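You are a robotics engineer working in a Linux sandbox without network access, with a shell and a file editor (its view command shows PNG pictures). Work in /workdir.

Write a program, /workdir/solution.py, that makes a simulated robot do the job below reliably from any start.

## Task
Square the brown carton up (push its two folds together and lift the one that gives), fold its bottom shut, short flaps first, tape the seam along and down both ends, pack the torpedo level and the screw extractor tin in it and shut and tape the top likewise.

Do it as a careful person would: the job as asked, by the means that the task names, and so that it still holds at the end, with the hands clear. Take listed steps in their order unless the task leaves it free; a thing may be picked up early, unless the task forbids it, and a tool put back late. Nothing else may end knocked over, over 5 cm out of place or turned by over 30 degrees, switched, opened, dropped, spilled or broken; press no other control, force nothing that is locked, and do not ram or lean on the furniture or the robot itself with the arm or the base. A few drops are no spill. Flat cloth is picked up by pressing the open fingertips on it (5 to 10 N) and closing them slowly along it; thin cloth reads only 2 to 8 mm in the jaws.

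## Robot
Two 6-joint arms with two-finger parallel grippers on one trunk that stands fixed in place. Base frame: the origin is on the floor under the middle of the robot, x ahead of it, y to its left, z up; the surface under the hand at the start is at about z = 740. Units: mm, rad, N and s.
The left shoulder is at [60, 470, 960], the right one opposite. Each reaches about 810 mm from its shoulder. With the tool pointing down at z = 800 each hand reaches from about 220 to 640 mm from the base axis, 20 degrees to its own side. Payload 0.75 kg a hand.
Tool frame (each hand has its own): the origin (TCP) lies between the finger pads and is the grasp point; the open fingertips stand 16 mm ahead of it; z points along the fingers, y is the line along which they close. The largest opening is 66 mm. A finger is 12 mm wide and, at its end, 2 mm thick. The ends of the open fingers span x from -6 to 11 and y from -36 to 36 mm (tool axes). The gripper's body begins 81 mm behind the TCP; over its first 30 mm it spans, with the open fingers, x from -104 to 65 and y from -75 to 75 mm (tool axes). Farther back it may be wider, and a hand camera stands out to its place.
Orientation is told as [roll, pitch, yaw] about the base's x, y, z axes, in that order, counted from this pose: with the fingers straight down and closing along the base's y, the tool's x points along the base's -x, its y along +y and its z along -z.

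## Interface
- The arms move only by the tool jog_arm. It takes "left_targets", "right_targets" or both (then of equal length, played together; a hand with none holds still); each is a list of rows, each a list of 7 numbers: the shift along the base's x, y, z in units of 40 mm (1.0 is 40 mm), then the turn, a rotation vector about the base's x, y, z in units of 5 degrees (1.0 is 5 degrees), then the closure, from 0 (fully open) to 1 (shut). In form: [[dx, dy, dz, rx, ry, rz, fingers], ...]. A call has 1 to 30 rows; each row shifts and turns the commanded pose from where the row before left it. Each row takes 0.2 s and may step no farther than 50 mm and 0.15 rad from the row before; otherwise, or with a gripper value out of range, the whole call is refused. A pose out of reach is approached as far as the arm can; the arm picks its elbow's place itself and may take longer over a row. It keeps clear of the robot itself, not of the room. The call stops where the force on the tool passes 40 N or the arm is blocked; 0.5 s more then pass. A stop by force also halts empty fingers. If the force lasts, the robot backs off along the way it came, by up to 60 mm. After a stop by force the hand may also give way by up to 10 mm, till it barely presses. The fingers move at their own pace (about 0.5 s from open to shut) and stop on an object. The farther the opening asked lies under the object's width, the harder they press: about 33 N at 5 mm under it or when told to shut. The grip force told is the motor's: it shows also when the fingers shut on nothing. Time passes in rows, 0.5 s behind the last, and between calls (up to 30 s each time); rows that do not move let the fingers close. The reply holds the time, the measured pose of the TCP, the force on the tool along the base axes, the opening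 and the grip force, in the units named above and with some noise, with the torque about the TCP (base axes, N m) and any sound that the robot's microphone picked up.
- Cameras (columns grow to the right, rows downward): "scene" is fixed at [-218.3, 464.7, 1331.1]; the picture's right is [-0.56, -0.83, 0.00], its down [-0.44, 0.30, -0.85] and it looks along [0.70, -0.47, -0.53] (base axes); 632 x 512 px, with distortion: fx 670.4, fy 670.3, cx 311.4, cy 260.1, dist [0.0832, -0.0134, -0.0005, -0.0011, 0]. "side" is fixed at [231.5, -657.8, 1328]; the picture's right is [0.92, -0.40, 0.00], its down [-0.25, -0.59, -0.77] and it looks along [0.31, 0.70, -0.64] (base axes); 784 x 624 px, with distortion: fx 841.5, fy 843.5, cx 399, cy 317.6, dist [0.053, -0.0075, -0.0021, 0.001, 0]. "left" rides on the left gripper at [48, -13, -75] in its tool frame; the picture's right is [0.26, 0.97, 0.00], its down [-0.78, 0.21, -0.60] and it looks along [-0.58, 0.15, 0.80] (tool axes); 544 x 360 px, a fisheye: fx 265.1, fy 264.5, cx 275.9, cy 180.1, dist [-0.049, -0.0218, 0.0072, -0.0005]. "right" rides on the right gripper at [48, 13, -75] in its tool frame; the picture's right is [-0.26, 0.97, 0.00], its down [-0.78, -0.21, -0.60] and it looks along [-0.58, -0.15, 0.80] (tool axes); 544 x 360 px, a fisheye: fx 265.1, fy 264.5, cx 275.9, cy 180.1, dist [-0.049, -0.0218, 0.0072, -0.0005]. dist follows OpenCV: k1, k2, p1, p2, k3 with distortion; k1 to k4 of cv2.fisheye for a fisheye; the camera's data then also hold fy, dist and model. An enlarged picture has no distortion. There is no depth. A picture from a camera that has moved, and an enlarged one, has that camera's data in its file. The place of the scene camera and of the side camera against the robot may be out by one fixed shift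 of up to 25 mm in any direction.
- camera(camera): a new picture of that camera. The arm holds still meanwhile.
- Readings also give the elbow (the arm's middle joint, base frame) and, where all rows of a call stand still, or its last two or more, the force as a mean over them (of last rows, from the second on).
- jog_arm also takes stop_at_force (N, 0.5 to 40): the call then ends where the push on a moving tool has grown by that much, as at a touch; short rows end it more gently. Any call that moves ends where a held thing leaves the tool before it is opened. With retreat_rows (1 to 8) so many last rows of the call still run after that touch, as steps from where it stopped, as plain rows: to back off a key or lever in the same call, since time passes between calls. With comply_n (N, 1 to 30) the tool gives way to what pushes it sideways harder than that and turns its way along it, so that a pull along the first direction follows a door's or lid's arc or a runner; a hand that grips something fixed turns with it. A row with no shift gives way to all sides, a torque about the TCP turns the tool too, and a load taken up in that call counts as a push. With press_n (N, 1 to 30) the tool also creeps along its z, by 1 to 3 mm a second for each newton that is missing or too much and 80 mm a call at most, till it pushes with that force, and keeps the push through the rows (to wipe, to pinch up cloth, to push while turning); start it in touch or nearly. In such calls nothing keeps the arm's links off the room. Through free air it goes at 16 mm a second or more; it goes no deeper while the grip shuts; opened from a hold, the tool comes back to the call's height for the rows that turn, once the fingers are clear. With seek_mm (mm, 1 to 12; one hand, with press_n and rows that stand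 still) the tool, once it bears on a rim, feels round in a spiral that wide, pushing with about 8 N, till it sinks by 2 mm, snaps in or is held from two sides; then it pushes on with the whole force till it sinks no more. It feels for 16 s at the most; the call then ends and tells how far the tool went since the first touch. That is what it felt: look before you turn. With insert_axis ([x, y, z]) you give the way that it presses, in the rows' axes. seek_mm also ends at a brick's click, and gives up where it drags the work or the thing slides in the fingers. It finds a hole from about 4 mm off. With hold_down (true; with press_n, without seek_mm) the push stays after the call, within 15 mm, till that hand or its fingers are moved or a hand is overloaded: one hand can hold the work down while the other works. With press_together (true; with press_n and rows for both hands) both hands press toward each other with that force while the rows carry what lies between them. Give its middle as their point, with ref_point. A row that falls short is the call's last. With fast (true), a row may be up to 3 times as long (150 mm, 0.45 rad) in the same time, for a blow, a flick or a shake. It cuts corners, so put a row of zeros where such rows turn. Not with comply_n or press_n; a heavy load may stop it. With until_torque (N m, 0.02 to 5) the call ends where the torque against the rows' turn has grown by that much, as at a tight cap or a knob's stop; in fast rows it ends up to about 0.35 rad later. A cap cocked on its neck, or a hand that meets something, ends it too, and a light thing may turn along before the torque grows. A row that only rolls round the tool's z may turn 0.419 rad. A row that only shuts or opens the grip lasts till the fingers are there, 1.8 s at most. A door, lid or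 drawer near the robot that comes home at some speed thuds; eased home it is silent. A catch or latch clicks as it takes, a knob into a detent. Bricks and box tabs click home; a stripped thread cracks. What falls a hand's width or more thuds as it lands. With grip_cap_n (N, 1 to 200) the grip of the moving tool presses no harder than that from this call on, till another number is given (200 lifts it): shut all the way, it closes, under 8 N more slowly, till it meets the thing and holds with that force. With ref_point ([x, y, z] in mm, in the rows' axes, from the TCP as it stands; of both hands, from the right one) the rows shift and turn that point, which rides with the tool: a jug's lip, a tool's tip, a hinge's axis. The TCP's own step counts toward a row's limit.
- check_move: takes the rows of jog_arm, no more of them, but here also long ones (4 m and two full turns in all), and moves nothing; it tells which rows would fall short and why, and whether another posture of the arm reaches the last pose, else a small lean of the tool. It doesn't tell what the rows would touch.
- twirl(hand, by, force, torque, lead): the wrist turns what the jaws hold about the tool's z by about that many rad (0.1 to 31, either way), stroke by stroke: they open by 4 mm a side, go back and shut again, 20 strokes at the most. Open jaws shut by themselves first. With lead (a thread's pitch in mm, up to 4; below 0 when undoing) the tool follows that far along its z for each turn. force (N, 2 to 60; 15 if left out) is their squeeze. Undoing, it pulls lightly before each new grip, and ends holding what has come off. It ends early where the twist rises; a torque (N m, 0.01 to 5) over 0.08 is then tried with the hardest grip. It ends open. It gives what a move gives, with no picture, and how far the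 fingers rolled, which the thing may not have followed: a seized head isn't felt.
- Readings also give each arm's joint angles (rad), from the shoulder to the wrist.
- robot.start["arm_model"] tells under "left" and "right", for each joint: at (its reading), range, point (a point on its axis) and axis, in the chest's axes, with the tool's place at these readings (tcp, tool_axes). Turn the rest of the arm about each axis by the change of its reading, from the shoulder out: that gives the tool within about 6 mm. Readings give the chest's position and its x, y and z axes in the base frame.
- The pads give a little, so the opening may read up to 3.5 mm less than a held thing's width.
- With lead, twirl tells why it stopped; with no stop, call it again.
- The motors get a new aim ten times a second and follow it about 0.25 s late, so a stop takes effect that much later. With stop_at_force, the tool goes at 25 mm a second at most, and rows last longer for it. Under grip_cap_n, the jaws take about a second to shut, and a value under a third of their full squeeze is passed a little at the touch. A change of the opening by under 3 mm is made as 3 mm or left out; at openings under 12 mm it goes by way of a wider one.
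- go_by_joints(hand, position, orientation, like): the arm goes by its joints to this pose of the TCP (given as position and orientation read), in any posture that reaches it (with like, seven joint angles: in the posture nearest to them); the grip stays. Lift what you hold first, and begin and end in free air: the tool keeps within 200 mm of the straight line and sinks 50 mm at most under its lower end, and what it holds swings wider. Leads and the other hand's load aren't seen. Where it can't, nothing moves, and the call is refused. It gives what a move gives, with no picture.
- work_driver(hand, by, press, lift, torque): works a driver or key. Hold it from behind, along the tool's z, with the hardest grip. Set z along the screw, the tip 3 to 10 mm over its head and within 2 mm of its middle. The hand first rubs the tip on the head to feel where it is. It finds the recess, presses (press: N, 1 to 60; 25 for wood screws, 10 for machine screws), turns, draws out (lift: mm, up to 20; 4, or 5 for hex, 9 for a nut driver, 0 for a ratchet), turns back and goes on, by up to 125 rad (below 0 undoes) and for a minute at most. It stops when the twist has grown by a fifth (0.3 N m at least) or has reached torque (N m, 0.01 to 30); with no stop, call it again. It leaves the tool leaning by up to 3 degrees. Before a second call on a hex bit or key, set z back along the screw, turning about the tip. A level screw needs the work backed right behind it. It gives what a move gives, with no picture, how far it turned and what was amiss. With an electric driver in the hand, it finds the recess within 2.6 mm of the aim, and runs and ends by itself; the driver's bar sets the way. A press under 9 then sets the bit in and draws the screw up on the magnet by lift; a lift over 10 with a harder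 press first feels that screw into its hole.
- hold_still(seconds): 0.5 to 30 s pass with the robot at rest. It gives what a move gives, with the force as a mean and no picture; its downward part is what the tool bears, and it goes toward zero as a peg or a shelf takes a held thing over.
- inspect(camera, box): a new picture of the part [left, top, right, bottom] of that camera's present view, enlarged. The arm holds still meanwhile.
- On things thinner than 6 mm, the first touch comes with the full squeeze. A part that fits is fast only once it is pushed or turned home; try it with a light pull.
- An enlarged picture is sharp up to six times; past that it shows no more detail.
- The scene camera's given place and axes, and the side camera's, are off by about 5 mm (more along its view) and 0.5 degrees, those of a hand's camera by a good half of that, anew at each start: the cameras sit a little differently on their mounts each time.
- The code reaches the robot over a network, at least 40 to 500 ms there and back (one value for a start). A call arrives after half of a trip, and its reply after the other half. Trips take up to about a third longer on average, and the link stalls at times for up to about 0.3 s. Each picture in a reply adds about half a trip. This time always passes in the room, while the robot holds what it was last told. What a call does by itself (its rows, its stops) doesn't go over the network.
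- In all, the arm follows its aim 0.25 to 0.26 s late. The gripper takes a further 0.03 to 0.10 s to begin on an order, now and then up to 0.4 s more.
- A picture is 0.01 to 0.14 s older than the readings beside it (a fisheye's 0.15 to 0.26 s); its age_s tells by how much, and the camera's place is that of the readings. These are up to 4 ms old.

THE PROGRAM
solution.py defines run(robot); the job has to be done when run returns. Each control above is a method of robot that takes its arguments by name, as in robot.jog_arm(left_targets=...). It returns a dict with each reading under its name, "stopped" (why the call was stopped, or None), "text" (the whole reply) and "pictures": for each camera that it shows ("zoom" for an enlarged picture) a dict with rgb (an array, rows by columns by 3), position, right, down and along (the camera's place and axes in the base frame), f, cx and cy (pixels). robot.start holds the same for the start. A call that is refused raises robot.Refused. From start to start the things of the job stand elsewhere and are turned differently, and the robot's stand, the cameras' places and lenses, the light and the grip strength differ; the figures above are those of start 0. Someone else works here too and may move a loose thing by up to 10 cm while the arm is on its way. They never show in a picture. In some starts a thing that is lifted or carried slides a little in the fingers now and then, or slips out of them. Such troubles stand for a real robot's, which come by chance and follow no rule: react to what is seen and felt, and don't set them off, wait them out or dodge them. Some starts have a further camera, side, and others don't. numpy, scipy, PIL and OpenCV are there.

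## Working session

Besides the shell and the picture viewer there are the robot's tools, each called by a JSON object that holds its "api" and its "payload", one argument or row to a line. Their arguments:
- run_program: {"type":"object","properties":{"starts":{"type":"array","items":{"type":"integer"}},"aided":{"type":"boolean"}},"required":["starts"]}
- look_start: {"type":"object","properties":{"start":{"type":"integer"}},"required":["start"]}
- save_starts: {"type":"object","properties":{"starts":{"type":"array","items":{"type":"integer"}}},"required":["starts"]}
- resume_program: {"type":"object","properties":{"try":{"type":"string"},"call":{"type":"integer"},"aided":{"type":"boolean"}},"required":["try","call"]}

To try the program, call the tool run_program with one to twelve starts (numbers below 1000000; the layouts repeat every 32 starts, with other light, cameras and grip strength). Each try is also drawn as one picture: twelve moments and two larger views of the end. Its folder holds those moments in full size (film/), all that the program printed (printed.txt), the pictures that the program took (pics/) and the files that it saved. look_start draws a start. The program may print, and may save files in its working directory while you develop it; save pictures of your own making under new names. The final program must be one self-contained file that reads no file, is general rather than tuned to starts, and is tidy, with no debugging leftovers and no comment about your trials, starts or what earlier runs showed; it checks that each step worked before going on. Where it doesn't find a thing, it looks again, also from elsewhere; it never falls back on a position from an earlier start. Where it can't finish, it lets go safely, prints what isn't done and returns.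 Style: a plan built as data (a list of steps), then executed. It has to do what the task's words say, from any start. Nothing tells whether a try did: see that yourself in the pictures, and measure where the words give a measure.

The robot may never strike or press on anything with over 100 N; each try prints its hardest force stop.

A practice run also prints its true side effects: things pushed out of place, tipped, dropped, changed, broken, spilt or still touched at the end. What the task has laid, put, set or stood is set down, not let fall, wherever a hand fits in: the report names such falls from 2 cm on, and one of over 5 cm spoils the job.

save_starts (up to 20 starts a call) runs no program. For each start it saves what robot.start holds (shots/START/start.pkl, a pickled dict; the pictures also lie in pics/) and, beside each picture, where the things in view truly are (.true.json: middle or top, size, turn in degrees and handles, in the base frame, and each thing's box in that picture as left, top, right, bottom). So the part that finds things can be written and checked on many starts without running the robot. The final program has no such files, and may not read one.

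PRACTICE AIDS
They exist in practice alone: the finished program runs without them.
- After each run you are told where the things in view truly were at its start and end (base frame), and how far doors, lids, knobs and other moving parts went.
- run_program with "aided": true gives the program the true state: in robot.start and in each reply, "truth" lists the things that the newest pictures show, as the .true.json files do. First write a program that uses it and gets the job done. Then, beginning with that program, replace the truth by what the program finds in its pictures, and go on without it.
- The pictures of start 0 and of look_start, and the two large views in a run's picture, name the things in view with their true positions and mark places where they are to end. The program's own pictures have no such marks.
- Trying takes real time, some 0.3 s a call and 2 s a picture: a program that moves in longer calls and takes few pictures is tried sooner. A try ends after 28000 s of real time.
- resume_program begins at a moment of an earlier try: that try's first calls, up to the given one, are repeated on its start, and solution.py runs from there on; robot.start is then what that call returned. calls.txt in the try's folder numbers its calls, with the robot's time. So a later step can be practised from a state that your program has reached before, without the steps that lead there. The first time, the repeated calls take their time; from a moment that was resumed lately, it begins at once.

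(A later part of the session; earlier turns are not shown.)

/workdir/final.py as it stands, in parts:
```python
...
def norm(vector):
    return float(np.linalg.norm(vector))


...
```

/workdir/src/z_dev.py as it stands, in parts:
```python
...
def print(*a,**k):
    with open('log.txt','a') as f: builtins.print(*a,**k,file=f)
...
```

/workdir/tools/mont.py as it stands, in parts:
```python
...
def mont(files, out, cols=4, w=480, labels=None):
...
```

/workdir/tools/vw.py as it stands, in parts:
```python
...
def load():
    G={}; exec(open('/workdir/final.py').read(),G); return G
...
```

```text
truly, parts that move: brown carton back bottom flap turns from 90 (shut) to 0 (open) degrees: 0 at the start, 0 to 90.3 on the way, 90 at the end; brown carton front bottom flap turns from 90 (shut) to 0 (open) degrees: 0 at the start, 0 to 90.3 on the way, 90 at the end; brown carton left bottom flap turns from 90 (shut) to 0 (open) degrees: 0 at the start, 0 to 133.5 on the way, 89.8 at the end; brown carton back wall turns from 90 (shut) to 0 (open) degrees: 178 at the start, 45 to 178 on the way, 88.2 at the end; brown carton left wall turns from 90 (shut) to 0 (open) degrees: 2 at the start, 2 to 135 on the way, 91.8 at the end; brown carton right bottom flap turns from 90 (shut) to 0 (open) degrees: -0 at the start, -0 to 159.2 on the way, 89.8 at the end; brown carton right wall turns from 90 (shut) to 0 (open) degrees: 2 at the start, 2 to 135 on the way, 91.8 at the end; brown carton back top flap turns from 90 (shut) to 0 (open) degrees: 0 at the start, -1.6 to 90.3 on the way, 90.1 at the end
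Trouble in the step 'square the carton up': stopped in row 5 (right hand): the force on the tool passed its limit at 40 N (the readings are from after the stop); the commanded pose is now the measured one
The carton is packed and taped shut.

start 103: the program ran to its end; ended at 907 s after 414 calls; force stops 0; side effects: none; picture: runs/094_start103/film.png
truly, at the start (base frame, mm): brown carton middle [333.0, -73.0, 742.0], turned -73.0 degrees; torpedo level middle [469.0, 127.0, 759.0], turned -14.0 degrees; brown carton inside top [291.0, -86.0, 828.0], turned -73.0 degrees; screw extractor tin middle [541.0, 257.0, 755.0], turned 87.0 degrees; brown carton left wall middle [323.0, -39.0, 749.0], turned to 2.0 degrees (shut 90.0, open 0.0); brown carton back wall middle [383.0, -235.0, 752.0], turned to 178.0 degrees (shut 90.0, open 0.0); brown carton front bottom flap middle [244.0, -100.0, 742.0], turned to 0.0 degrees (shut 90.0, open 0.0); brown carton left bottom flap middle [237.0, -65.0, 749.0], turned to 0.0 degrees (shut 90.0, open 0.0); brown carton back bottom flap middle [293.0, -263.0, 752.0], turned to 0.0 degrees (shut 90.0, open 0.0); brown carton front top flap middle [423.0, -45.0, 742.0], turned to 0.0 degrees (shut 90.0, open 0.0); brown carton left top flap middle [409.0, -13.0, 749.0], turned to 0.0 degrees (shut 90.0, open 0.0); brown carton back top flap middle [473.0, -208.0, 752.0], turned to 0.0 degrees (shut 90.0, open 0.0); brown carton right wall middle [393.0, -269.0, 745.0], turned to 2.0 degrees (shut 90.0, open 0.0); brown carton right bottom flap middle [307.0, -295.0, 745.0], turned to -0.0 degrees (shut 90.0, open 0.0); brown carton right top flap middle [479.0, -243.0, 745.0], turned to -0.0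 degrees (shut 90.0, open 0.0)
truly, at the end (base frame, mm): brown carton middle [458.0, -37.0, 792.0], turned -26.0 degrees; torpedo level middle [416.0, -82.0, 766.0], turned -25.0 degrees; brown carton inside top [420.0, -115.0, 748.0], turned -26.0 degrees; screw extractor tin middle [391.0, -136.0, 762.0], turned 153.0 degrees; brown carton back top flap middle [399.0, -153.0, 843.0], turned to 90.0 degrees (shut 90.0, open 0.0); brown carton back wall middle [379.0, -192.0, 792.0], turned to 89.3 degrees (shut 90.0, open 0.0); brown carton right top flap middle [490.0, -149.0, 839.0], turned to 90.0 degrees (shut 90.0, open 0.0); brown carton left top flap middle [348.0, -80.0, 839.0], turned to 90.0 degrees (shut 90.0, open 0.0); brown carton front top flap middle [439.0, -76.0, 843.0], turned to 90.3 degrees (shut 90.0, open 0.0); brown carton right wall middle [528.0, -168.0, 792.0], turned to 90.7 degrees (shut 90.0, open 0.0); red tape gun middle [408.0, -529.0, 769.0], turned 27.0 degrees; brown carton back bottom flap middle [399.0, -153.0, 742.0], turned to 90.0 degrees (shut 90.0, open 0.0); brown carton right bottom flap middle [490.0, -149.0, 745.0], turned to 89.8 degrees (shut 90.0, open 0.0); brown carton left wall middle [310.0, -60.0, 792.0], turned to 90.7 degrees (shut 90.0, open 0.0); brown carton left bottom flap middle [348.0, -80.0, 745.0], turned to 89.8 degrees (shut 90.0, open 0.0); brown carton front bottom flap middle [439.0, -76.0, 742.0], turned to 90.0 degrees (shut 90.0, open 0.0)
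truly, parts that move: brown carton left wall turns from 90 (shut) to 0 (open) degrees: 2 at the start, 2 to 135 on the way, 90.7 at the end; brown carton back wall turns from 90 (shut) to 0 (open) degrees: 178 at the start, 45 to 178 on the way, 89.3 at the end; brown carton front bottom flap turns from 90 (shut) to 0 (open) degrees: 0 at the start, -1.5 to 90.3 on the way, 90 at the end; brown carton left bottom flap turns from 90 (shut) to 0 (open) degrees: 0 at the start, 0 to 134.6 on the way, 89.8 at the end; brown carton back bottom flap turns from 90 (shut) to 0 (open) degrees: 0 at the start, -1.3 to 90.3 on the way, 90 at the end; brown carton front top flap turns from 90 (shut) to 0 (open) degrees: 0 at the start, -1.2 to 90.3 on the way, 90.3 at the end; brown carton left top flap turns from 90 (shut) to 0 (open) degrees: 0 at the start, 0 to 128.4 on the way, 90 at the end; brown carton back top flap turns from 90 (shut) to 0 (open) degrees: 0 at the start, -2.3 to 90.3 on the way, 90 at the end
The carton is packed and taped shut.

start 104: the program ran to its end; ended at 826 s after 431 calls; force stops 0; side effects: none; picture: runs/094_start104/film.png
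truly, at the start (base frame, mm): brown carton middle [455.0, -105.0, 742.0], turned -94.0 degrees; torpedo level middle [411.0, 160.0, 759.0], turned 34.0 degrees; brown carton inside top [411.0, -102.0, 828.0], turned -94.0 degrees; screw extractor tin middle [650.0, 223.0, 755.0], turned 102.0 degrees; brown carton back bottom flap middle [351.0, -269.0, 752.0], turned to 0.0 degrees (shut 90.0, open 0.0); brown carton back wall middle [445.0, -275.0, 752.0], turned to 178.0 degrees (shut 90.0, open 0.0); brown carton front bottom flap middle [362.0, -99.0, 742.0], turned to 0.0 degrees (shut 90.0, open 0.0); brown carton right bottom flap middle [353.0, -304.0, 745.0], turned to -0.0 degrees (shut 90.0, open 0.0); brown carton left bottom flap middle [368.0, -64.0, 749.0], turned to 0.0 degrees (shut 90.0, open 0.0); brown carton right wall middle [442.0, -310.0, 745.0], turned to 2.0 degrees (shut 90.0, open 0.0); brown carton left wall middle [458.0, -70.0, 749.0], turned to 2.0 degrees (shut 90.0, open 0.0); brown carton back top flap middle [538.0, -281.0, 752.0], turned to 0.0 degrees (shut 90.0, open 0.0); brown carton right top flap middle [532.0, -315.0, 745.0], turned to -0.0 degrees (shut 90.0, open 0.0); brown carton front top flap middle [549.0, -111.0, 742.0], turned to 0.0 degrees (shut 90.0, open 0.0); brown carton left top flap middle [547.0, -76.0, 749.0], turned to 0.0 degrees (shut 90.0, open 0.0)
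truly, at the end (base frame, mm): brown carton middle [444.0, -34.0, 792.0], turned -27.0 degrees; brown carton inside top [404.0, -111.0, 748.0], turned -27.0 degrees; screw extractor tin middle [377.0, -131.0, 761.0], turned 153.0 degrees; brown carton back top flap middle [390.0, -153.0, 843.0], turned to 90.0 degrees (shut 90.0, open 0.0); brown carton back wall middle [370.0, -192.0, 792.0], turned to 92.2 degrees (shut 90.0, open 0.0); brown carton right top flap middle [476.0, -150.0, 839.0], turned to 90.1 degrees (shut 90.0, open 0.0); brown carton right wall middle [515.0, -169.0, 792.0], turned to 87.8 degrees (shut 90.0, open 0.0); brown carton left top flap middle [337.0, -76.0, 839.0], turned to 90.0 degrees (shut 90.0, open 0.0); brown carton front top flap middle [424.0, -73.0, 843.0], turned to 90.3 degrees (shut 90.0, open 0.0); brown carton back bottom flap middle [390.0, -153.0, 742.0], turned to 90.0 degrees (shut 90.0, open 0.0); brown carton right bottom flap middle [476.0, -150.0, 745.0], turned to 89.8 degrees (shut 90.0, open 0.0); red tape gun middle [478.0, -536.0, 769.0], turned -1.0 degrees; brown carton left wall middle [298.0, -57.0, 792.0], turned to 87.8 degrees (shut 90.0, open 0.0); brown carton left bottom flap middle [337.0, -76.0, 745.0], turned to 89.8 degrees (shut 90.0, open 0.0); brown carton front bottom flap middle [424.0, -73.0, 742.0], turned to 90.0 degrees (shut 90.0, open 0.0)
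truly, parts that move: brown carton back bottom flap turns from 90 (shut) to 0 (open) degrees: 0 at the start, 0 to 90.3 on the way, 90 at the end; brown carton back wall turns from 90 (shut) to 0 (open) degrees: 178 at the start, 45 to 178 on the way, 92.2 at the end; brown carton front bottom flap turns from 90 (shut) to 0 (open) degrees: 0 at the start, 0 to 90.3 on the way, 90 at the end; brown carton right bottom flap turns from 90 (shut) to 0 (open) degrees: -0 at the start, -0 to 159.7 on the way, 89.8 at the end; brown carton left bottom flap turns from 90 (shut) to 0 (open) degrees: 0 at the start, 0 to 133.4 on the way, 89.8 at the end; brown carton right wall turns from 90 (shut) to 0 (open) degrees: 2 at the start, 2 to 135 on the way, 87.8 at the end; brown carton left wall turns from 90 (shut) to 0 (open) degrees: 2 at the start, 2 to 135 on the way, 87.8 at the end; brown carton back top flap turns from 90 (shut) to 0 (open) degrees: 0 at the start, -2.6 to 90.3 on the way, 90 at the end
The carton is packed and taped shut.

start 105: the program ran to its end; ended at 866 s after 430 calls; force stops 0; side effects: none; picture: runs/094_start105/film.png
truly, at the start (base frame, mm): brown carton middle [475.0, -65.0, 742.0], turned -75.0 degrees; torpedo level middle [426.0, 240.0, 759.0], turned -152.0 degrees; brown carton inside top [432.0, -77.0, 828.0], turned -75.0 degrees; screw extractor tin middle [624.0, 194.0, 755.0], turned 46.0 degrees; brown carton left bottom flap middle [379.0, -54.0, 749.0], turned to 0.0 degrees (shut 90.0, open 0.0); brown carton front bottom flap middle [385.0, -89.0, 742.0], turned to 0.0 degrees (shut 90.0, open 0.0); brown carton left wall middle [466.0, -31.0, 749.0], turned to 2.0 degrees (shut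 90.0, open 0.0); brown carton back bottom flap middle [428.0, -254.0, 752.0], turned to 0.0 degrees (shut 90.0, open 0.0); brown carton right bottom flap middle [440.0, -286.0, 745.0], turned to -0.0 degrees (shut 90.0, open 0.0); brown carton back wall middle [518.0, -230.0, 752.0], turned to 178.0 degrees (shut 90.0, open 0.0); brown carton left top flap middle [553.0, -9.0, 749.0], turned to 0.0 degrees (shut 90.0, open 0.0); brown carton front top flap middle [566.0, -42.0, 742.0], turned to 0.0 degrees (shut 90.0, open 0.0); brown carton right wall middle [527.0, -264.0, 745.0], turned to 2.0 degrees (shut 90.0, open 0.0)
truly, at the end (base frame, mm): brown carton middle [450.0, -31.0, 792.0], turned -25.0 degrees; torpedo level middle [414.0, -78.0, 766.0], turned 155.0 degrees; brown carton inside top [413.0, -109.0, 748.0], turned -25.0 degrees; screw extractor tin middle [384.0, -133.0, 762.0], turned -26.0 degrees; brown carton back top flap middle [392.0, -148.0, 843.0], turned to 90.0 degrees (shut 90.0, open 0.0); brown carton back wall middle [374.0, -187.0, 792.0], turned to 89.2 degrees (shut 90.0, open 0.0); brown carton left top flap middle [341.0, -76.0, 839.0], turned to 90.0 degrees (shut 90.0, open 0.0); brown carton front top flap middle [432.0, -70.0, 843.0], turned to 90.3 degrees (shut 90.0, open 0.0); red tape gun middle [502.0, -481.0, 769.0], turned 26.0 degrees; brown carton back bottom flap middle [392.0, -148.0, 742.0], turned to 90.0 degrees (shut 90.0, open 0.0); brown carton left wall middle [302.0, -57.0, 792.0], turned to 90.8 degrees (shut 90.0, open 0.0); brown carton left bottom flap middle [341.0, -76.0, 745.0], turned to 89.8 degrees (shut 90.0, open 0.0); brown carton front bottom flap middle [432.0, -70.0, 742.0], turned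 to 90.0 degrees (shut 90.0, open 0.0)
truly, parts that move: brown carton left bottom flap turns from 90 (shut) to 0 (open) degrees: 0 at the start, 0 to 134.5 on the way, 89.8 at the end; brown carton front bottom flap turns from 90 (shut) to 0 (open) degrees: 0 at the start, 0 to 90.3 on the way, 90 at the end; brown carton left wall turns from 90 (shut) to 0 (open) degrees: 2 at the start, 2 to 135 on the way, 90.8 at the end; brown carton back bottom flap turns from 90 (shut) to 0 (open) degrees: 0 at the start, 0 to 90.3 on the way, 90 at the end; brown carton right bottom flap turns from 90 (shut) to 0 (open) degrees: -0 at the start, -0 to 158.1 on the way, 89.8 at the end; brown carton back wall turns from 90 (shut) to 0 (open) degrees: 178 at the start, 45 to 178 on the way, 89.2 at the end; brown carton left top flap turns from 90 (shut) to 0 (open) degrees: 0 at the start, 0 to 128.4 on the way, 90 at the end; brown carton front top flap turns from 90 (shut) to 0 (open) degrees: 0 at the start, -1.5 to 90.3 on the way, 90.3 at the end
The carton is packed and taped shut.

start 106: the program ran to its end; ended at 1003 s after 446 calls; force stops 0; side effects: none; picture: runs/094_start106/film.png
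truly, at the start (base frame, mm): brown carton middle [370.0, -215.0, 742.0], turned -90.0 degrees; torpedo level middle [317.0, 5.0, 759.0], turned -19.0 degrees; brown carton inside top [325.0, -215.0, 828.0], turned -90.0 degrees; screw extractor tin middle [534.0, -29.0, 755.0], turned 50.0 degrees; brown carton back wall middle [370.0, -385.0, 752.0], turned to 178.0 degrees (shut 90.0, open 0.0); brown carton back bottom flap middle [276.0, -385.0, 752.0], turned to 0.0 degrees (shut 90.0, open 0.0); brown carton back top flap middle [464.0, -385.0, 752.0], turned to 0.0 degrees (shut 90.0, open 0.0); brown carton front bottom flap middle [276.0, -215.0, 742.0], turned to 0.0 degrees (shut 90.0, open 0.0); red tape gun middle [414.0, -663.0, 769.0], turned 5.0 degrees; brown carton left wall middle [370.0, -180.0, 749.0], turned to 2.0 degrees (shut 90.0, open 0.0); brown carton front top flap middle [464.0, -215.0, 742.0], turned to 0.0 degrees (shut 90.0, open 0.0); brown carton left bottom flap middle [280.0, -180.0, 749.0], turned to 0.0 degrees (shut 90.0, open 0.0); brown carton left top flap middle [460.0, -180.0, 749.0], turned to 0.0 degrees (shut 90.0, open 0.0)
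truly, at the end (base frame, mm): brown carton middle [442.0, -41.0, 792.0], turned -27.0 degrees; torpedo level middle [394.0, -81.0, 766.0], turned -28.0 degrees; brown carton inside top [403.0, -118.0, 748.0], turned -27.0 degrees; screw extractor tin middle [368.0, -139.0, 761.0], turned -28.0 degrees; brown carton back top flap middle [379.0, -155.0, 843.0], turned to 90.0 degrees (shut 90.0, open 0.0); brown carton back wall middle [360.0, -194.0, 792.0], turned to 88.5 degrees (shut 90.0, open 0.0); brown carton left top flap middle [330.0, -83.0, 839.0], turned to 90.0 degrees (shut 90.0, open 0.0); brown carton front top flap middle [422.0, -79.0, 843.0], turned to 90.3 degrees (shut 90.0, open 0.0); brown carton back bottom flap middle [379.0, -155.0, 742.0], turned to 90.0 degrees (shut 90.0, open 0.0); brown carton left wall middle [292.0, -62.0, 792.0], turned to 91.5 degrees (shut 90.0, open 0.0); brown carton left bottom flap middle [330.0, -83.0, 745.0], turned to 89.7 degrees (shut 90.0, open 0.0); brown carton front bottom flap middle [422.0, -79.0, 742.0], turned to 90.0 degrees (shut 90.0, open 0.0); red tape gun middle [413.0, -664.0, 769.0], turned 5.0 degrees; leaflet middle [759.0, -280.0, 873.0], turned -90.0 degrees
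truly, parts that move: brown carton back wall turns from 90 (shut) to 0 (open) degrees: 178 at the start, 45 to 178 on the way, 88.5 at the end; brown carton back bottom flap turns from 90 (shut) to 0 (open) degrees: 0 at the start, 0 to 90.3 on the way, 90 at the end; brown carton back top flap turns from 90 (shut) to 0 (open) degrees: 0 at the start, -1.9 to 90.3 on the way, 90 at the end; brown carton front bottom flap turns from 90 (shut) to 0 (open) degrees: 0 at the start, 0 to 90.3 on the way, 90 at the end; brown carton left wall turns from 90 (shut) to 0 (open) degrees: 2 at the start, 2 to 135 on the way, 91.5 at the end; brown carton front top flap turns from 90 (shut) to 0 (open) degrees: 0 at the start, -1.5 to 90.3 on the way, 90.3 at the end; brown carton left bottom flap turns from 90 (shut) to 0 (open) degrees: 0 at the start, 0 to 130.7 on the way, 89.7 at the end; brown carton left top flap turns from 90 (shut) to 0 (open) degrees: 0 at the start, 0 to 128.4 on the way, 90 at the end
The carton is packed and taped shut.

start 107: the program ran to its end; ended at 796 s after 419 calls; force stops 0; side effects: none; picture: runs/094_start107/film.png
truly, at the start (base frame, mm): brown carton middle [433.0, -107.0, 742.0], turned -90.0 degrees; torpedo level middle [401.0, 202.0, 759.0], turned -78.0 degrees; brown carton inside top [389.0, -107.0, 828.0], turned -90.0 degrees; screw extractor tin middle [536.0, 162.0, 755.0], turned 58.0 degrees; brown carton left bottom flap middle [343.0, -72.0, 749.0], turned to 0.0 degrees (shut 90.0, open 0.0); brown carton front bottom flap middle [339.0, -107.0, 742.0], turned to 0.0 degrees (shut 90.0, open 0.0); brown carton left wall middle [433.0, -72.0, 749.0], turned to 2.0 degrees (shut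 90.0, open 0.0); brown carton back bottom flap middle [340.0, -277.0, 752.0], turned to 0.0 degrees (shut 90.0, open 0.0); brown carton back wall middle [434.0, -277.0, 752.0], turned to 178.0 degrees (shut 90.0, open 0.0); brown carton right bottom flap middle [344.0, -312.0, 745.0], turned to -0.0 degrees (shut 90.0, open 0.0); brown carton left top flap middle [523.0, -72.0, 749.0], turned to 0.0 degrees (shut 90.0, open 0.0); brown carton front top flap middle [527.0, -107.0, 742.0], turned to 0.0 degrees (shut 90.0, open 0.0); brown carton right wall middle [434.0, -312.0, 745.0], turned to 2.0 degrees (shut 90.0, open 0.0); brown carton back top flap middle [527.0, -277.0, 752.0], turned to 0.0 degrees (shut 90.0, open 0.0); brown carton right top flap middle [524.0, -312.0, 745.0], turned to -0.0 degrees (shut 90.0, open 0.0)
truly, at the end (base frame, mm): brown carton middle [453.0, -33.0, 792.0], turned -25.0 degrees; torpedo level middle [413.0, -79.0, 766.0], turned -26.0 degrees; brown carton inside top [416.0, -111.0, 748.0], turned -25.0 degrees; screw extractor tin middle [382.0, -132.0, 761.0], turned -27.0 degrees; brown carton back top flap middle [393.0, -149.0, 843.0], turned to 90.1 degrees (shut 90.0, open 0.0); brown carton back wall middle [375.0, -188.0, 792.0], turned to 88.6 degrees (shut 90.0, open 0.0); brown carton right top flap middle [485.0, -143.0, 839.0], turned to 90.0 degrees (shut 90.0, open 0.0); brown carton left top flap middle [342.0, -78.0, 839.0], turned to 90.0 degrees (shut 90.0, open 0.0); brown carton front top flap middle [434.0, -72.0, 843.0], turned to 90.3 degrees (shut 90.0, open 0.0); brown carton right wall middle [524.0, -162.0, 792.0], turned to 91.4 degrees (shut 90.0, open 0.0); brown carton back bottom flap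 middle [393.0, -149.0, 742.0], turned to 90.0 degrees (shut 90.0, open 0.0); red tape gun middle [465.0, -514.0, 769.0], turned 5.0 degrees; brown carton left wall middle [303.0, -58.0, 792.0], turned to 91.4 degrees (shut 90.0, open 0.0); brown carton left bottom flap middle [342.0, -78.0, 745.0], turned to 89.8 degrees (shut 90.0, open 0.0); brown carton front bottom flap middle [434.0, -72.0, 742.0], turned to 90.0 degrees (shut 90.0, open 0.0)
truly, parts that move: brown carton left bottom flap turns from 90 (shut) to 0 (open) degrees: 0 at the start, 0 to 132.5 on the way, 89.8 at the end; brown carton front bottom flap turns from 90 (shut) to 0 (open) degrees: 0 at the start, 0 to 90.3 on the way, 90 at the end; brown carton left wall turns from 90 (shut) to 0 (open) degrees: 2 at the start, 2 to 135 on the way, 91.4 at the end; brown carton back bottom flap turns from 90 (shut) to 0 (open) degrees: 0 at the start, -1.2 to 90.3 on the way, 90 at the end; brown carton back wall turns from 90 (shut) to 0 (open) degrees: 178 at the start, 45 to 178 on the way, 88.6 at the end; brown carton right bottom flap turns from 90 (shut) to 0 (open) degrees: -0 at the start, -0 to 159.3 on the way, 89.8 at the end; brown carton left top flap turns from 90 (shut) to 0 (open) degrees: 0 at the start, 0 to 125.9 on the way, 90 at the end; brown carton front top flap turns from 90 (shut) to 0 (open) degrees: 0 at the start, -1.2 to 90.3 on the way, 90.3 at the end
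The carton is packed and taped shut.

start 108: the program ran to its end; ended at 817 s after 446 calls; force stops 0; side effects: none; picture: runs/094_start108/film.png
truly, at the start (base frame, mm): brown carton middle [429.0, -99.0, 742.0], turned -97.0 degrees; torpedo level middle [390.0, 160.0, 759.0], turned -95.0 degrees; brown carton inside top [385.0, -93.0, 828.0], turned -97.0 degrees; screw extractor tin middle [630.0, 112.0, 755.0], turned 15.0 degrees; brown carton back bottom flap middle [314.0, -255.0, 752.0], turned to 0.0 degrees (shut 90.0, open 0.0); brown carton back wall middle [407.0, -267.0, 752.0], turned to 178.0 degrees (shut 90.0, open 0.0); brown carton right bottom flap middle [313.0, -290.0, 745.0], turned to -0.0 degrees (shut 90.0, open 0.0); brown carton right wall middle [402.0, -302.0, 745.0], turned to 2.0 degrees (shut 90.0, open 0.0); brown carton front bottom flap middle [336.0, -86.0, 742.0], turned to 0.0 degrees (shut 90.0, open 0.0); brown carton back top flap middle [500.0, -279.0, 752.0], turned to 0.0 degrees (shut 90.0, open 0.0); brown carton left bottom flap middle [344.0, -52.0, 749.0], turned to 0.0 degrees (shut 90.0, open 0.0); brown carton left wall middle [433.0, -64.0, 749.0], turned to 2.0 degrees (shut 90.0, open 0.0); brown carton right top flap middle [491.0, -313.0, 745.0], turned to -0.0 degrees (shut 90.0, open 0.0); brown carton front top flap middle [522.0, -111.0, 742.0], turned to 0.0 degrees (shut 90.0, open 0.0); brown carton left top flap middle [523.0, -75.0, 749.0], turned to 0.0 degrees (shut 90.0, open 0.0); red tape gun middle [522.0, -553.0, 769.0], turned 15.0 degrees
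truly, at the end (base frame, mm): brown carton middle [446.0, -37.0, 792.0], turned -25.0 degrees; torpedo level middle [407.0, -84.0, 766.0], turned -22.0 degrees; brown carton inside top [410.0, -116.0, 748.0], turned -25.0 degrees; screw extractor tin middle [375.0, -137.0, 761.0], turned -26.0 degrees; brown carton back top flap middle [387.0, -153.0, 843.0], turned to 90.0 degrees (shut 90.0, open 0.0); brown carton back wall middle [369.0, -192.0, 792.0], turned to 88.5 degrees (shut 90.0, open 0.0); brown carton right top flap middle [479.0, -147.0, 839.0], turned to 90.0 degrees (shut 90.0, open 0.0); brown carton left top flap middle [336.0, -82.0, 839.0], turned to 90.0 degrees (shut 90.0, open 0.0); brown carton front top flap middle [428.0, -76.0, 843.0], turned to 90.3 degrees (shut 90.0, open 0.0); brown carton right wall middle [518.0, -167.0, 792.0], turned to 91.5 degrees (shut 90.0, open 0.0); brown carton back bottom flap middle [387.0, -153.0, 742.0], turned to 90.0 degrees (shut 90.0, open 0.0); brown carton right bottom flap middle [479.0, -147.0, 745.0], turned to 89.8 degrees (shut 90.0, open 0.0); brown carton left wall middle [297.0, -63.0, 792.0], turned to 91.5 degrees (shut 90.0, open 0.0); brown carton left bottom flap middle [336.0, -82.0, 745.0], turned to 89.8 degrees (shut 90.0, open 0.0); red tape gun middle [529.0, -552.0, 769.0], turned 15.0 degrees; brown carton front bottom flap middle [428.0, -76.0, 742.0], turned to 90.0 degrees (shut 90.0, open 0.0)
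truly, parts that move: brown carton back bottom flap turns from 90 (shut) to 0 (open) degrees: 0 at the start, 0 to 90.3 on the way, 90 at the end; brown carton back wall turns from 90 (shut) to 0 (open) degrees: 178 at the start, 45 to 178 on the way, 88.5 at the end; brown carton right bottom flap turns from 90 (shut) to 0 (open) degrees: -0 at the start, -0 to 159.6 on the way, 89.8 at the end; brown carton right wall turns from 90 (shut) to 0 (open) degrees: 2 at the start, 2 to 135 on the way, 91.5 at the end; brown carton front bottom flap turns from 90 (shut) to 0 (open) degrees: 0 at the start, 0 to 90.3 on the way, 90 at the end; brown carton back top flap turns from 90 (shut) to 0 (open) degrees: 0 at the start, -0.8 to 90.5 on the way, 90 at the end; brown carton left bottom flap turns from 90 (shut) to 0 (open) degrees: 0 at the start, 0 to 132.9 on the way, 89.8 at the end; brown carton left wall turns from 90 (shut) to 0 (open) degrees: 2 at the start, 2 to 135 on the way, 91.5 at the end
The carton is packed and taped shut.

start 109: the program ran to its end; ended at 832 s after 441 calls; force stops 0; side effects: none; picture: runs/094_start109/film.png
truly, at the start (base frame, mm): torpedo level middle [413.0, 282.0, 759.0], turned 121.0 degrees; brown carton inside top [391.0, -65.0, 828.0], turned -100.0 degrees; screw extractor tin middle [592.0, 241.0, 755.0], turned -158.0 degrees; brown carton front bottom flap middle [342.0, -57.0, 742.0], turned to 0.0 degrees (shut 90.0, open 0.0); brown carton left bottom flap middle [352.0, -23.0, 749.0], turned to 0.0 degrees (shut 90.0, open 0.0); brown carton back bottom flap middle [314.0, -225.0, 752.0], turned to 0.0 degrees (shut 90.0, open 0.0); brown carton left wall middle [441.0,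 -38.0, 749.0], turned to 2.0 degrees (shut 90.0, open 0.0); brown carton back wall middle [406.0, -240.0, 752.0], turned to 178.0 degrees (shut 90.0, open 0.0); brown carton right bottom flap middle [312.0, -260.0, 745.0], turned to -0.0 degrees (shut 90.0, open 0.0); brown carton right wall middle [401.0, -275.0, 745.0], turned to 2.0 degrees (shut 90.0, open 0.0); brown carton front top flap middle [527.0, -89.0, 742.0], turned to 0.0 degrees (shut 90.0, open 0.0); brown carton left top flap middle [529.0, -53.0, 749.0], turned to 0.0 degrees (shut 90.0, open 0.0); brown carton back top flap middle [499.0, -256.0, 752.0], turned to 0.0 degrees (shut 90.0, open 0.0); brown carton right top flap middle [489.0, -290.0, 745.0], turned to -0.0 degrees (shut 90.0, open 0.0)
truly, at the end (base frame, mm): brown carton middle [444.0, -35.0, 792.0], turned -27.0 degrees; torpedo level middle [405.0, -82.0, 766.0], turned 152.0 degrees; brown carton inside top [405.0, -113.0, 748.0], turned -27.0 degrees; screw extractor tin middle [375.0, -140.0, 762.0], turned 155.0 degrees; brown carton back top flap middle [386.0, -152.0, 843.0], turned to 90.1 degrees (shut 90.0, open 0.0); brown carton back wall middle [367.0, -191.0, 792.0], turned to 90.7 degrees (shut 90.0, open 0.0); brown carton right top flap middle [475.0, -149.0, 839.0], turned to 90.0 degrees (shut 90.0, open 0.0); brown carton right wall middle [514.0, -169.0, 792.0], turned to 89.3 degrees (shut 90.0, open 0.0); brown carton left top flap middle [336.0, -77.0, 839.0], turned to 90.0 degrees (shut 90.0, open 0.0); brown carton front top flap middle [425.0, -74.0, 843.0], turned to 90.3 degrees (shut 90.0, open 0.0); red tape gun middle [438.0, -513.0, 769.0], turned 7.0 degrees; brown carton back bottom flap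 middle [386.0, -152.0, 742.0], turned to 90.0 degrees (shut 90.0, open 0.0); brown carton right bottom flap middle [475.0, -149.0, 745.0], turned to 89.8 degrees (shut 90.0, open 0.0); brown carton left wall middle [297.0, -58.0, 792.0], turned to 89.3 degrees (shut 90.0, open 0.0); brown carton left bottom flap middle [336.0, -77.0, 745.0], turned to 89.8 degrees (shut 90.0, open 0.0); brown carton front bottom flap middle [425.0, -74.0, 742.0], turned to 90.0 degrees (shut 90.0, open 0.0)
truly, parts that move: brown carton front bottom flap turns from 90 (shut) to 0 (open) degrees: 0 at the start, 0 to 90.3 on the way, 90 at the end; brown carton left bottom flap turns from 90 (shut) to 0 (open) degrees: 0 at the start, 0 to 133.2 on the way, 89.8 at the end; brown carton back bottom flap turns from 90 (shut) to 0 (open) degrees: 0 at the start, 0 to 90.3 on the way, 90 at the end; brown carton left wall turns from 90 (shut) to 0 (open) degrees: 2 at the start, 2 to 135 on the way, 89.3 at the end; brown carton back wall turns from 90 (shut) to 0 (open) degrees: 178 at the start, 45 to 178 on the way, 90.7 at the end; brown carton right bottom flap turns from 90 (shut) to 0 (open) degrees: -0 at the start, -0 to 160.3 on the way, 89.8 at the end; brown carton right wall turns from 90 (shut) to 0 (open) degrees: 2 at the start, 2 to 135 on the way, 89.3 at the end; brown carton front top flap turns from 90 (shut) to 0 (open) degrees: 0 at the start, -2 to 90.3 on the way, 90.3 at the end
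The carton is packed and taped shut.

start 110: the program ran to its end; ended at 1069 s after 502 calls; force stops 0; side effects: none; picture: runs/094_start110/film.png
truly, at the start (base frame, mm): brown carton middle [295.0, -69.0, 742.0], turned -84.0 degrees; torpedo level middle [466.0, 81.0, 759.0], turned -95.0 degrees; brown carton inside top [251.0, -74.0, 828.0], turned -84.0 degrees; screw extractor tin middle [569.0, 11.0, 755.0], turned 102.0 degrees; brown carton back top flap middle [405.0, -230.0, 752.0], turned to 0.0 degrees (shut 90.0, open 0.0); brown carton back wall middle [311.0, -239.0, 752.0], turned to 178.0 degrees (shut 90.0, open 0.0); brown carton left top flap middle [381.0, -26.0, 749.0], turned to 0.0 degrees (shut 90.0, open 0.0); brown carton left wall middle [292.0, -34.0, 749.0], turned to 2.0 degrees (shut 90.0, open 0.0); brown carton back bottom flap middle [218.0, -248.0, 752.0], turned to 0.0 degrees (shut 90.0, open 0.0); brown carton front top flap middle [388.0, -60.0, 742.0], turned to 0.0 degrees (shut 90.0, open 0.0); brown carton left bottom flap middle [202.0, -43.0, 749.0], turned to 0.0 degrees (shut 90.0, open 0.0); leaflet middle [724.0, -292.0, 873.0], turned -79.0 degrees; brown carton front bottom flap middle [202.0, -78.0, 742.0], turned to 0.0 degrees (shut 90.0, open 0.0); red tape gun middle [379.0, -633.0, 769.0], turned 15.0 degrees
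truly, at the end (base frame, mm): brown carton middle [442.0, -36.0, 792.0], turned -28.0 degrees; torpedo level middle [404.0, -82.0, 766.0], turned -25.0 degrees; brown carton inside top [402.0, -113.0, 748.0], turned -28.0 degrees; screw extractor tin middle [372.0, -139.0, 762.0], turned 153.0 degrees; brown carton back top flap middle [387.0, -154.0, 843.0], turned to 90.1 degrees (shut 90.0, open 0.0); brown carton back wall middle [367.0, -192.0, 792.0], turned to 92.2 degrees (shut 90.0, open 0.0); brown carton right top flap middle [473.0, -152.0, 839.0], turned to 90.1 degrees (shut 90.0, open 0.0); brown carton right wall middle [512.0, -171.0, 792.0], turned to 87.8 degrees (shut 90.0, open 0.0); brown carton front top flap middle [422.0, -74.0, 843.0], turned to 90.3 degrees (shut 90.0, open 0.0); brown carton left top flap middle [336.0, -76.0, 839.0], turned to 90.0 degrees (shut 90.0, open 0.0); brown carton back bottom flap middle [387.0, -154.0, 742.0], turned to 90.0 degrees (shut 90.0, open 0.0); brown carton left wall middle [297.0, -57.0, 792.0], turned to 87.8 degrees (shut 90.0, open 0.0); brown carton left bottom flap middle [336.0, -76.0, 745.0], turned to 89.8 degrees (shut 90.0, open 0.0); red tape gun middle [381.0, -633.0, 769.0], turned 15.0 degrees; leaflet middle [724.0, -292.0, 873.0], turned -79.0 degrees
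truly, parts that move: brown carton back top flap turns from 90 (shut) to 0 (open) degrees: 0 at the start, -1.9 to 90.3 on the way, 90.1 at the end; brown carton back wall turns from 90 (shut) to 0 (open) degrees: 178 at the start, 45 to 178 on the way, 92.2 at the end; brown carton left top flap turns from 90 (shut) to 0 (open) degrees: 0 at the start, 0 to 127.9 on the way, 90 at the end; brown carton left wall turns from 90 (shut) to 0 (open) degrees: 2 at the start, 2 to 135 on the way, 87.8 at the end; brown carton back bottom flap turns from 90 (shut) to 0 (open) degrees: 0 at the start, -1.4 to 90.3 on the way, 90 at the end; brown carton front top flap turns from 90 (shut) to 0 (open) degrees: 0 at the start, -1.6 to 90.3 on the way, 90.3 at the end; brown carton left bottom flap turns from 90 (shut) to 0 (open) degrees: 0 at the start, 0 to 129.4 on the way, 89.8 at the end; brown carton front bottom flap turns from 90 (shut) to 0 (open) degrees: 0 at the start, -1.5 to 90.3 on the way, 90 at the end
Trouble in the step 'look the bottom's tape over': the check shows that it has not worked
The carton is packed and taped shut.

start 111: the program ran to its end; ended at 919 s after 428 calls; force stops 0; side effects: none; picture: runs/094_start111/film.png
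truly, at the start (base frame, mm): brown carton middle [480.0, -161.0, 742.0], turned -78.0 degrees; torpedo level middle [297.0, 48.0, 759.0], turned 172.0 degrees; brown carton inside top [437.0, -170.0, 828.0], turned -78.0 degrees; screw extractor tin middle [582.0, 81.0, 755.0], turned -74.0 degrees; brown carton back bottom flap middle [424.0, -346.0, 752.0], turned to 0.0 degrees (shut 90.0, open 0.0); brown carton back wall middle [516.0, -327.0, 752.0], turned to 178.0 degrees (shut 90.0, open 0.0); brown carton front bottom flap middle [388.0, -180.0, 742.0], turned to 0.0 degrees (shut 90.0, open 0.0); brown carton left bottom flap middle [385.0, -145.0, 749.0], turned to 0.0 degrees (shut 90.0, open 0.0); brown carton left wall middle [473.0, -126.0, 749.0], turned to 2.0 degrees (shut 90.0, open 0.0); brown carton back top flap middle [608.0, -307.0, 752.0], turned to 0.0 degrees (shut 90.0, open 0.0); brown carton left top flap middle [561.0, -107.0, 749.0], turned to 0.0 degrees (shut 90.0, open 0.0); brown carton front top flap middle [572.0, -141.0, 742.0], turned to 0.0 degrees (shut 90.0, open 0.0); red tape gun middle [389.0, -650.0, 769.0], turned 14.0 degrees; leaflet middle [791.0, -292.0, 873.0], turned -88.0 degrees
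truly, at the end (base frame, mm): brown carton middle [445.0, -28.0, 792.0], turned -26.0 degrees; torpedo level middle [401.0, -73.0, 766.0], turned 155.0 degrees; brown carton inside top [407.0, -106.0, 748.0], turned -26.0 degrees; screw extractor tin middle [373.0, -129.0, 761.0], turned -26.0 degrees; brown carton back top flap middle [385.0, -144.0, 843.0], turned to 90.1 degrees (shut 90.0, open 0.0); brown carton back wall middle [367.0, -183.0, 792.0], turned to 89.0 degrees (shut 90.0, open 0.0); brown carton right top flap middle [477.0, -139.0, 839.0], turned to 90.0 degrees (shut 90.0, open 0.0); brown carton left top flap middle [335.0, -72.0, 839.0], turned to 90.0 degrees (shut 90.0, open 0.0); brown carton front top flap middle [426.0, -67.0, 843.0], turned to 90.3 degrees (shut 90.0, open 0.0); brown carton back bottom flap middle [385.0, -144.0, 742.0], turned to 90.0 degrees (shut 90.0, open 0.0); brown carton left wall middle [296.0, -53.0, 792.0], turned to 91.0 degrees (shut 90.0, open 0.0); brown carton left bottom flap middle [335.0, -72.0, 745.0], turned to 89.8 degrees (shut 90.0, open 0.0); brown carton front bottom flap middle [426.0, -67.0, 742.0], turned to 90.0 degrees (shut 90.0, open 0.0); red tape gun middle [391.0, -648.0, 769.0], turned 13.0 degrees
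truly, parts that move: brown carton back bottom flap turns from 90 (shut) to 0 (open) degrees: 0 at the start, 0 to 90.4 on the way, 90 at the end; brown carton back wall turns from 90 (shut) to 0 (open) degrees: 178 at the start, 45 to 178 on the way, 89 at the end; brown carton front bottom flap turns from 90 (shut) to 0 (open) degrees: 0 at the start, 0 to 90.3 on the way, 90 at the end; brown carton left bottom flap turns from 90 (shut) to 0 (open) degrees: 0 at the start, 0 to 127.8 on the way, 89.8 at the end; brown carton left wall turns from 90 (shut) to 0 (open) degrees: 2 at the start, 2 to 135 on the way, 91 at the end; brown carton back top flap turns from 90 (shut) to 0 (open) degrees: 0 at the start, -2.6 to 90.3 on the way, 90.1 at the end; brown carton left top flap turns from 90 (shut) to 0 (open) degrees: 0 at the start, 0 to 128.4 on the way, 90 at the end; brown carton front top flap turns from 90 (shut) to 0 (open) degrees: 0 at the start, -1.4 to 90.3 on the way, 90.3 at the end
The carton is packed and taped shut.
```

View /workdir/runs/094_start102/film.png

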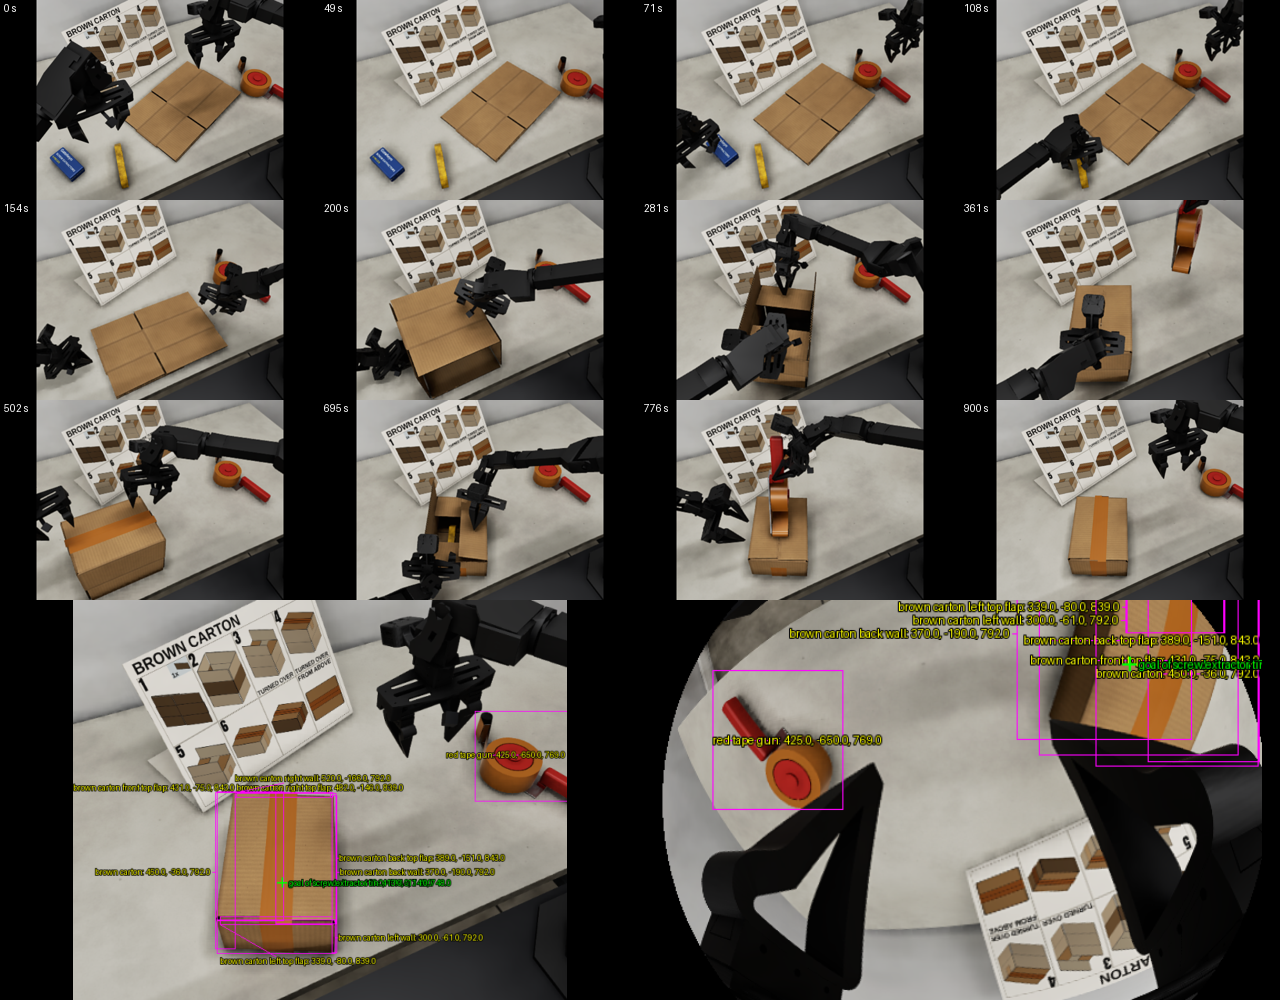

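```bash
cd /workdir; ls runs/094_start102 runs/094_start102/film; python3 - <<'E'
import json,glob
for f in sorted(glob.glob('/workdir/runs/093_start50/pics/29[01]_*.json')): print(f,{k:v for k,v in json.load(open(f)).items() if k in('position','along')})
for f in sorted(glob.glob('/workdir/runs/093_start44/pics/54[89]_*.json')): print(f,{k:v for k,v in json.load(open(f)).items() if k in('position','along')})
E
cat tools/mont.py
```

```text
runs/094_start102:
calls.txt
film
film.png
pics
printed.txt
solution.py

runs/094_start102/film:
00_0s.png
01_49s.png
02_71s.png
03_108s.png
04_154s.png
05_200s.png
06_281s.png
07_361s.png
08_502s.png
09_695s.png
10_776s.png
11_900s.png
/workdir/runs/093_start50/pics/290_left.json {'position': [202.3, -41.1, 1032.8], 'along': [0.6331, -0.0881, -0.7691]}
/workdir/runs/093_start50/pics/291_right.json {'position': [573.9, -210.2, 1021.2], 'along': [-0.5536, 0.4831, -0.6783]}
/workdir/runs/093_start44/pics/548_left.json {'position': [218.0, -32.6, 948.4], 'along': [0.6459, -0.1474, -0.7491]}
/workdir/runs/093_start44/pics/549_right.json {'position': [586.6, -214.9, 940.7], 'along': [-0.5454, 0.4061, -0.7333]}
import sys, cv2, numpy as np
def mont(files, out, cols=4, w=480, labels=None):
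    ims=[]
    for i,f in enumerate(files):
        im=cv2.imread(f) if isinstance(f,str) else f
        if im is None: im=np.zeros((10,12,3),np.uint8)
        h=int(im.shape[0]*w/im.shape[1]); im=cv2.resize(im,(w,h),interpolation=cv2.INTER_AREA if w<im.shape[1] else cv2.INTER_CUBIC)
        lab=labels[i] if labels else (f[-34:] if isinstance(f,str) else str(i))
        cv2.putText(im,lab,(4,14),cv2.FONT_HERSHEY_SIMPLEX,0.45,(0,255,255),1,cv2.LINE_AA)
        ims.append(im)
    H=max(i.shape[0] for i in ims)
    ims=[np.vstack([i,np.zeros((H-i.shape[0],w,3),np.uint8)]) for i in ims]
    while len(ims)%cols: ims.append(np.zeros((H,w,3),np.uint8))
    cv2.imwrite(out,np.vstack([np.hstack(ims[r:r+cols]) for r in range(0,len(ims),cols)]))
if __name__=='__main__':
    mont(sys.argv[4:],sys.argv[1],int(sys.argv[2]),int(sys.argv[3]))
```

```bash
cd /workdir; cat > tools/tapes.py <<'E'
"""montage of the last tape-check pictures (bottom L,R; top L,R) of each start of a run"""
import sys,glob,json,os,numpy as np
sys.path.insert(0,'/workdir/tools'); from mont import mont
runs=sorted(glob.glob('/workdir/runs/%s_*'%sys.argv[1])); a,b=int(sys.argv[2]),int(sys.argv[3]); F=[];L=[]
for r in runs[a:b]:
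    got={}
    for f in sorted(glob.glob(r+'/pics/*_right.json')):
        d=json.load(open(f)); p=np.array(d['position']); al=np.array(d['along']); n=int(os.path.basename(f)[:3]); lf='%s/pics/%03d_left.png'%(r,n-1)
        if np.linalg.norm(p[:2]-[580,-212])<45 and al@[-0.55,0.44,-0.71]>0.97 and os.path.exists(lf):
            l=json.load(open(lf[:-3]+'json'))
            if np.linalg.norm(np.array(l['position'][:2])-[210,-37])<45: got['bottom' if p[2]>980 else 'top']=(lf,f[:-4]+'png')
    for e in('bottom','top'):
        for h,f in zip('LR',got.get(e,('',''))): F.append(f); L.append('%s %s %s'%(r.split('start')[1],e,h))
mont(F,'/tmp/m.png',4,380,L)
E
python3 tools/tapes.py 094 0 6; cp /tmp/m.png /tmp/m1.png; python3 tools/tapes.py 094 6 12; cp /tmp/m.png /tmp/m2.png
```

```text
(no output)
```

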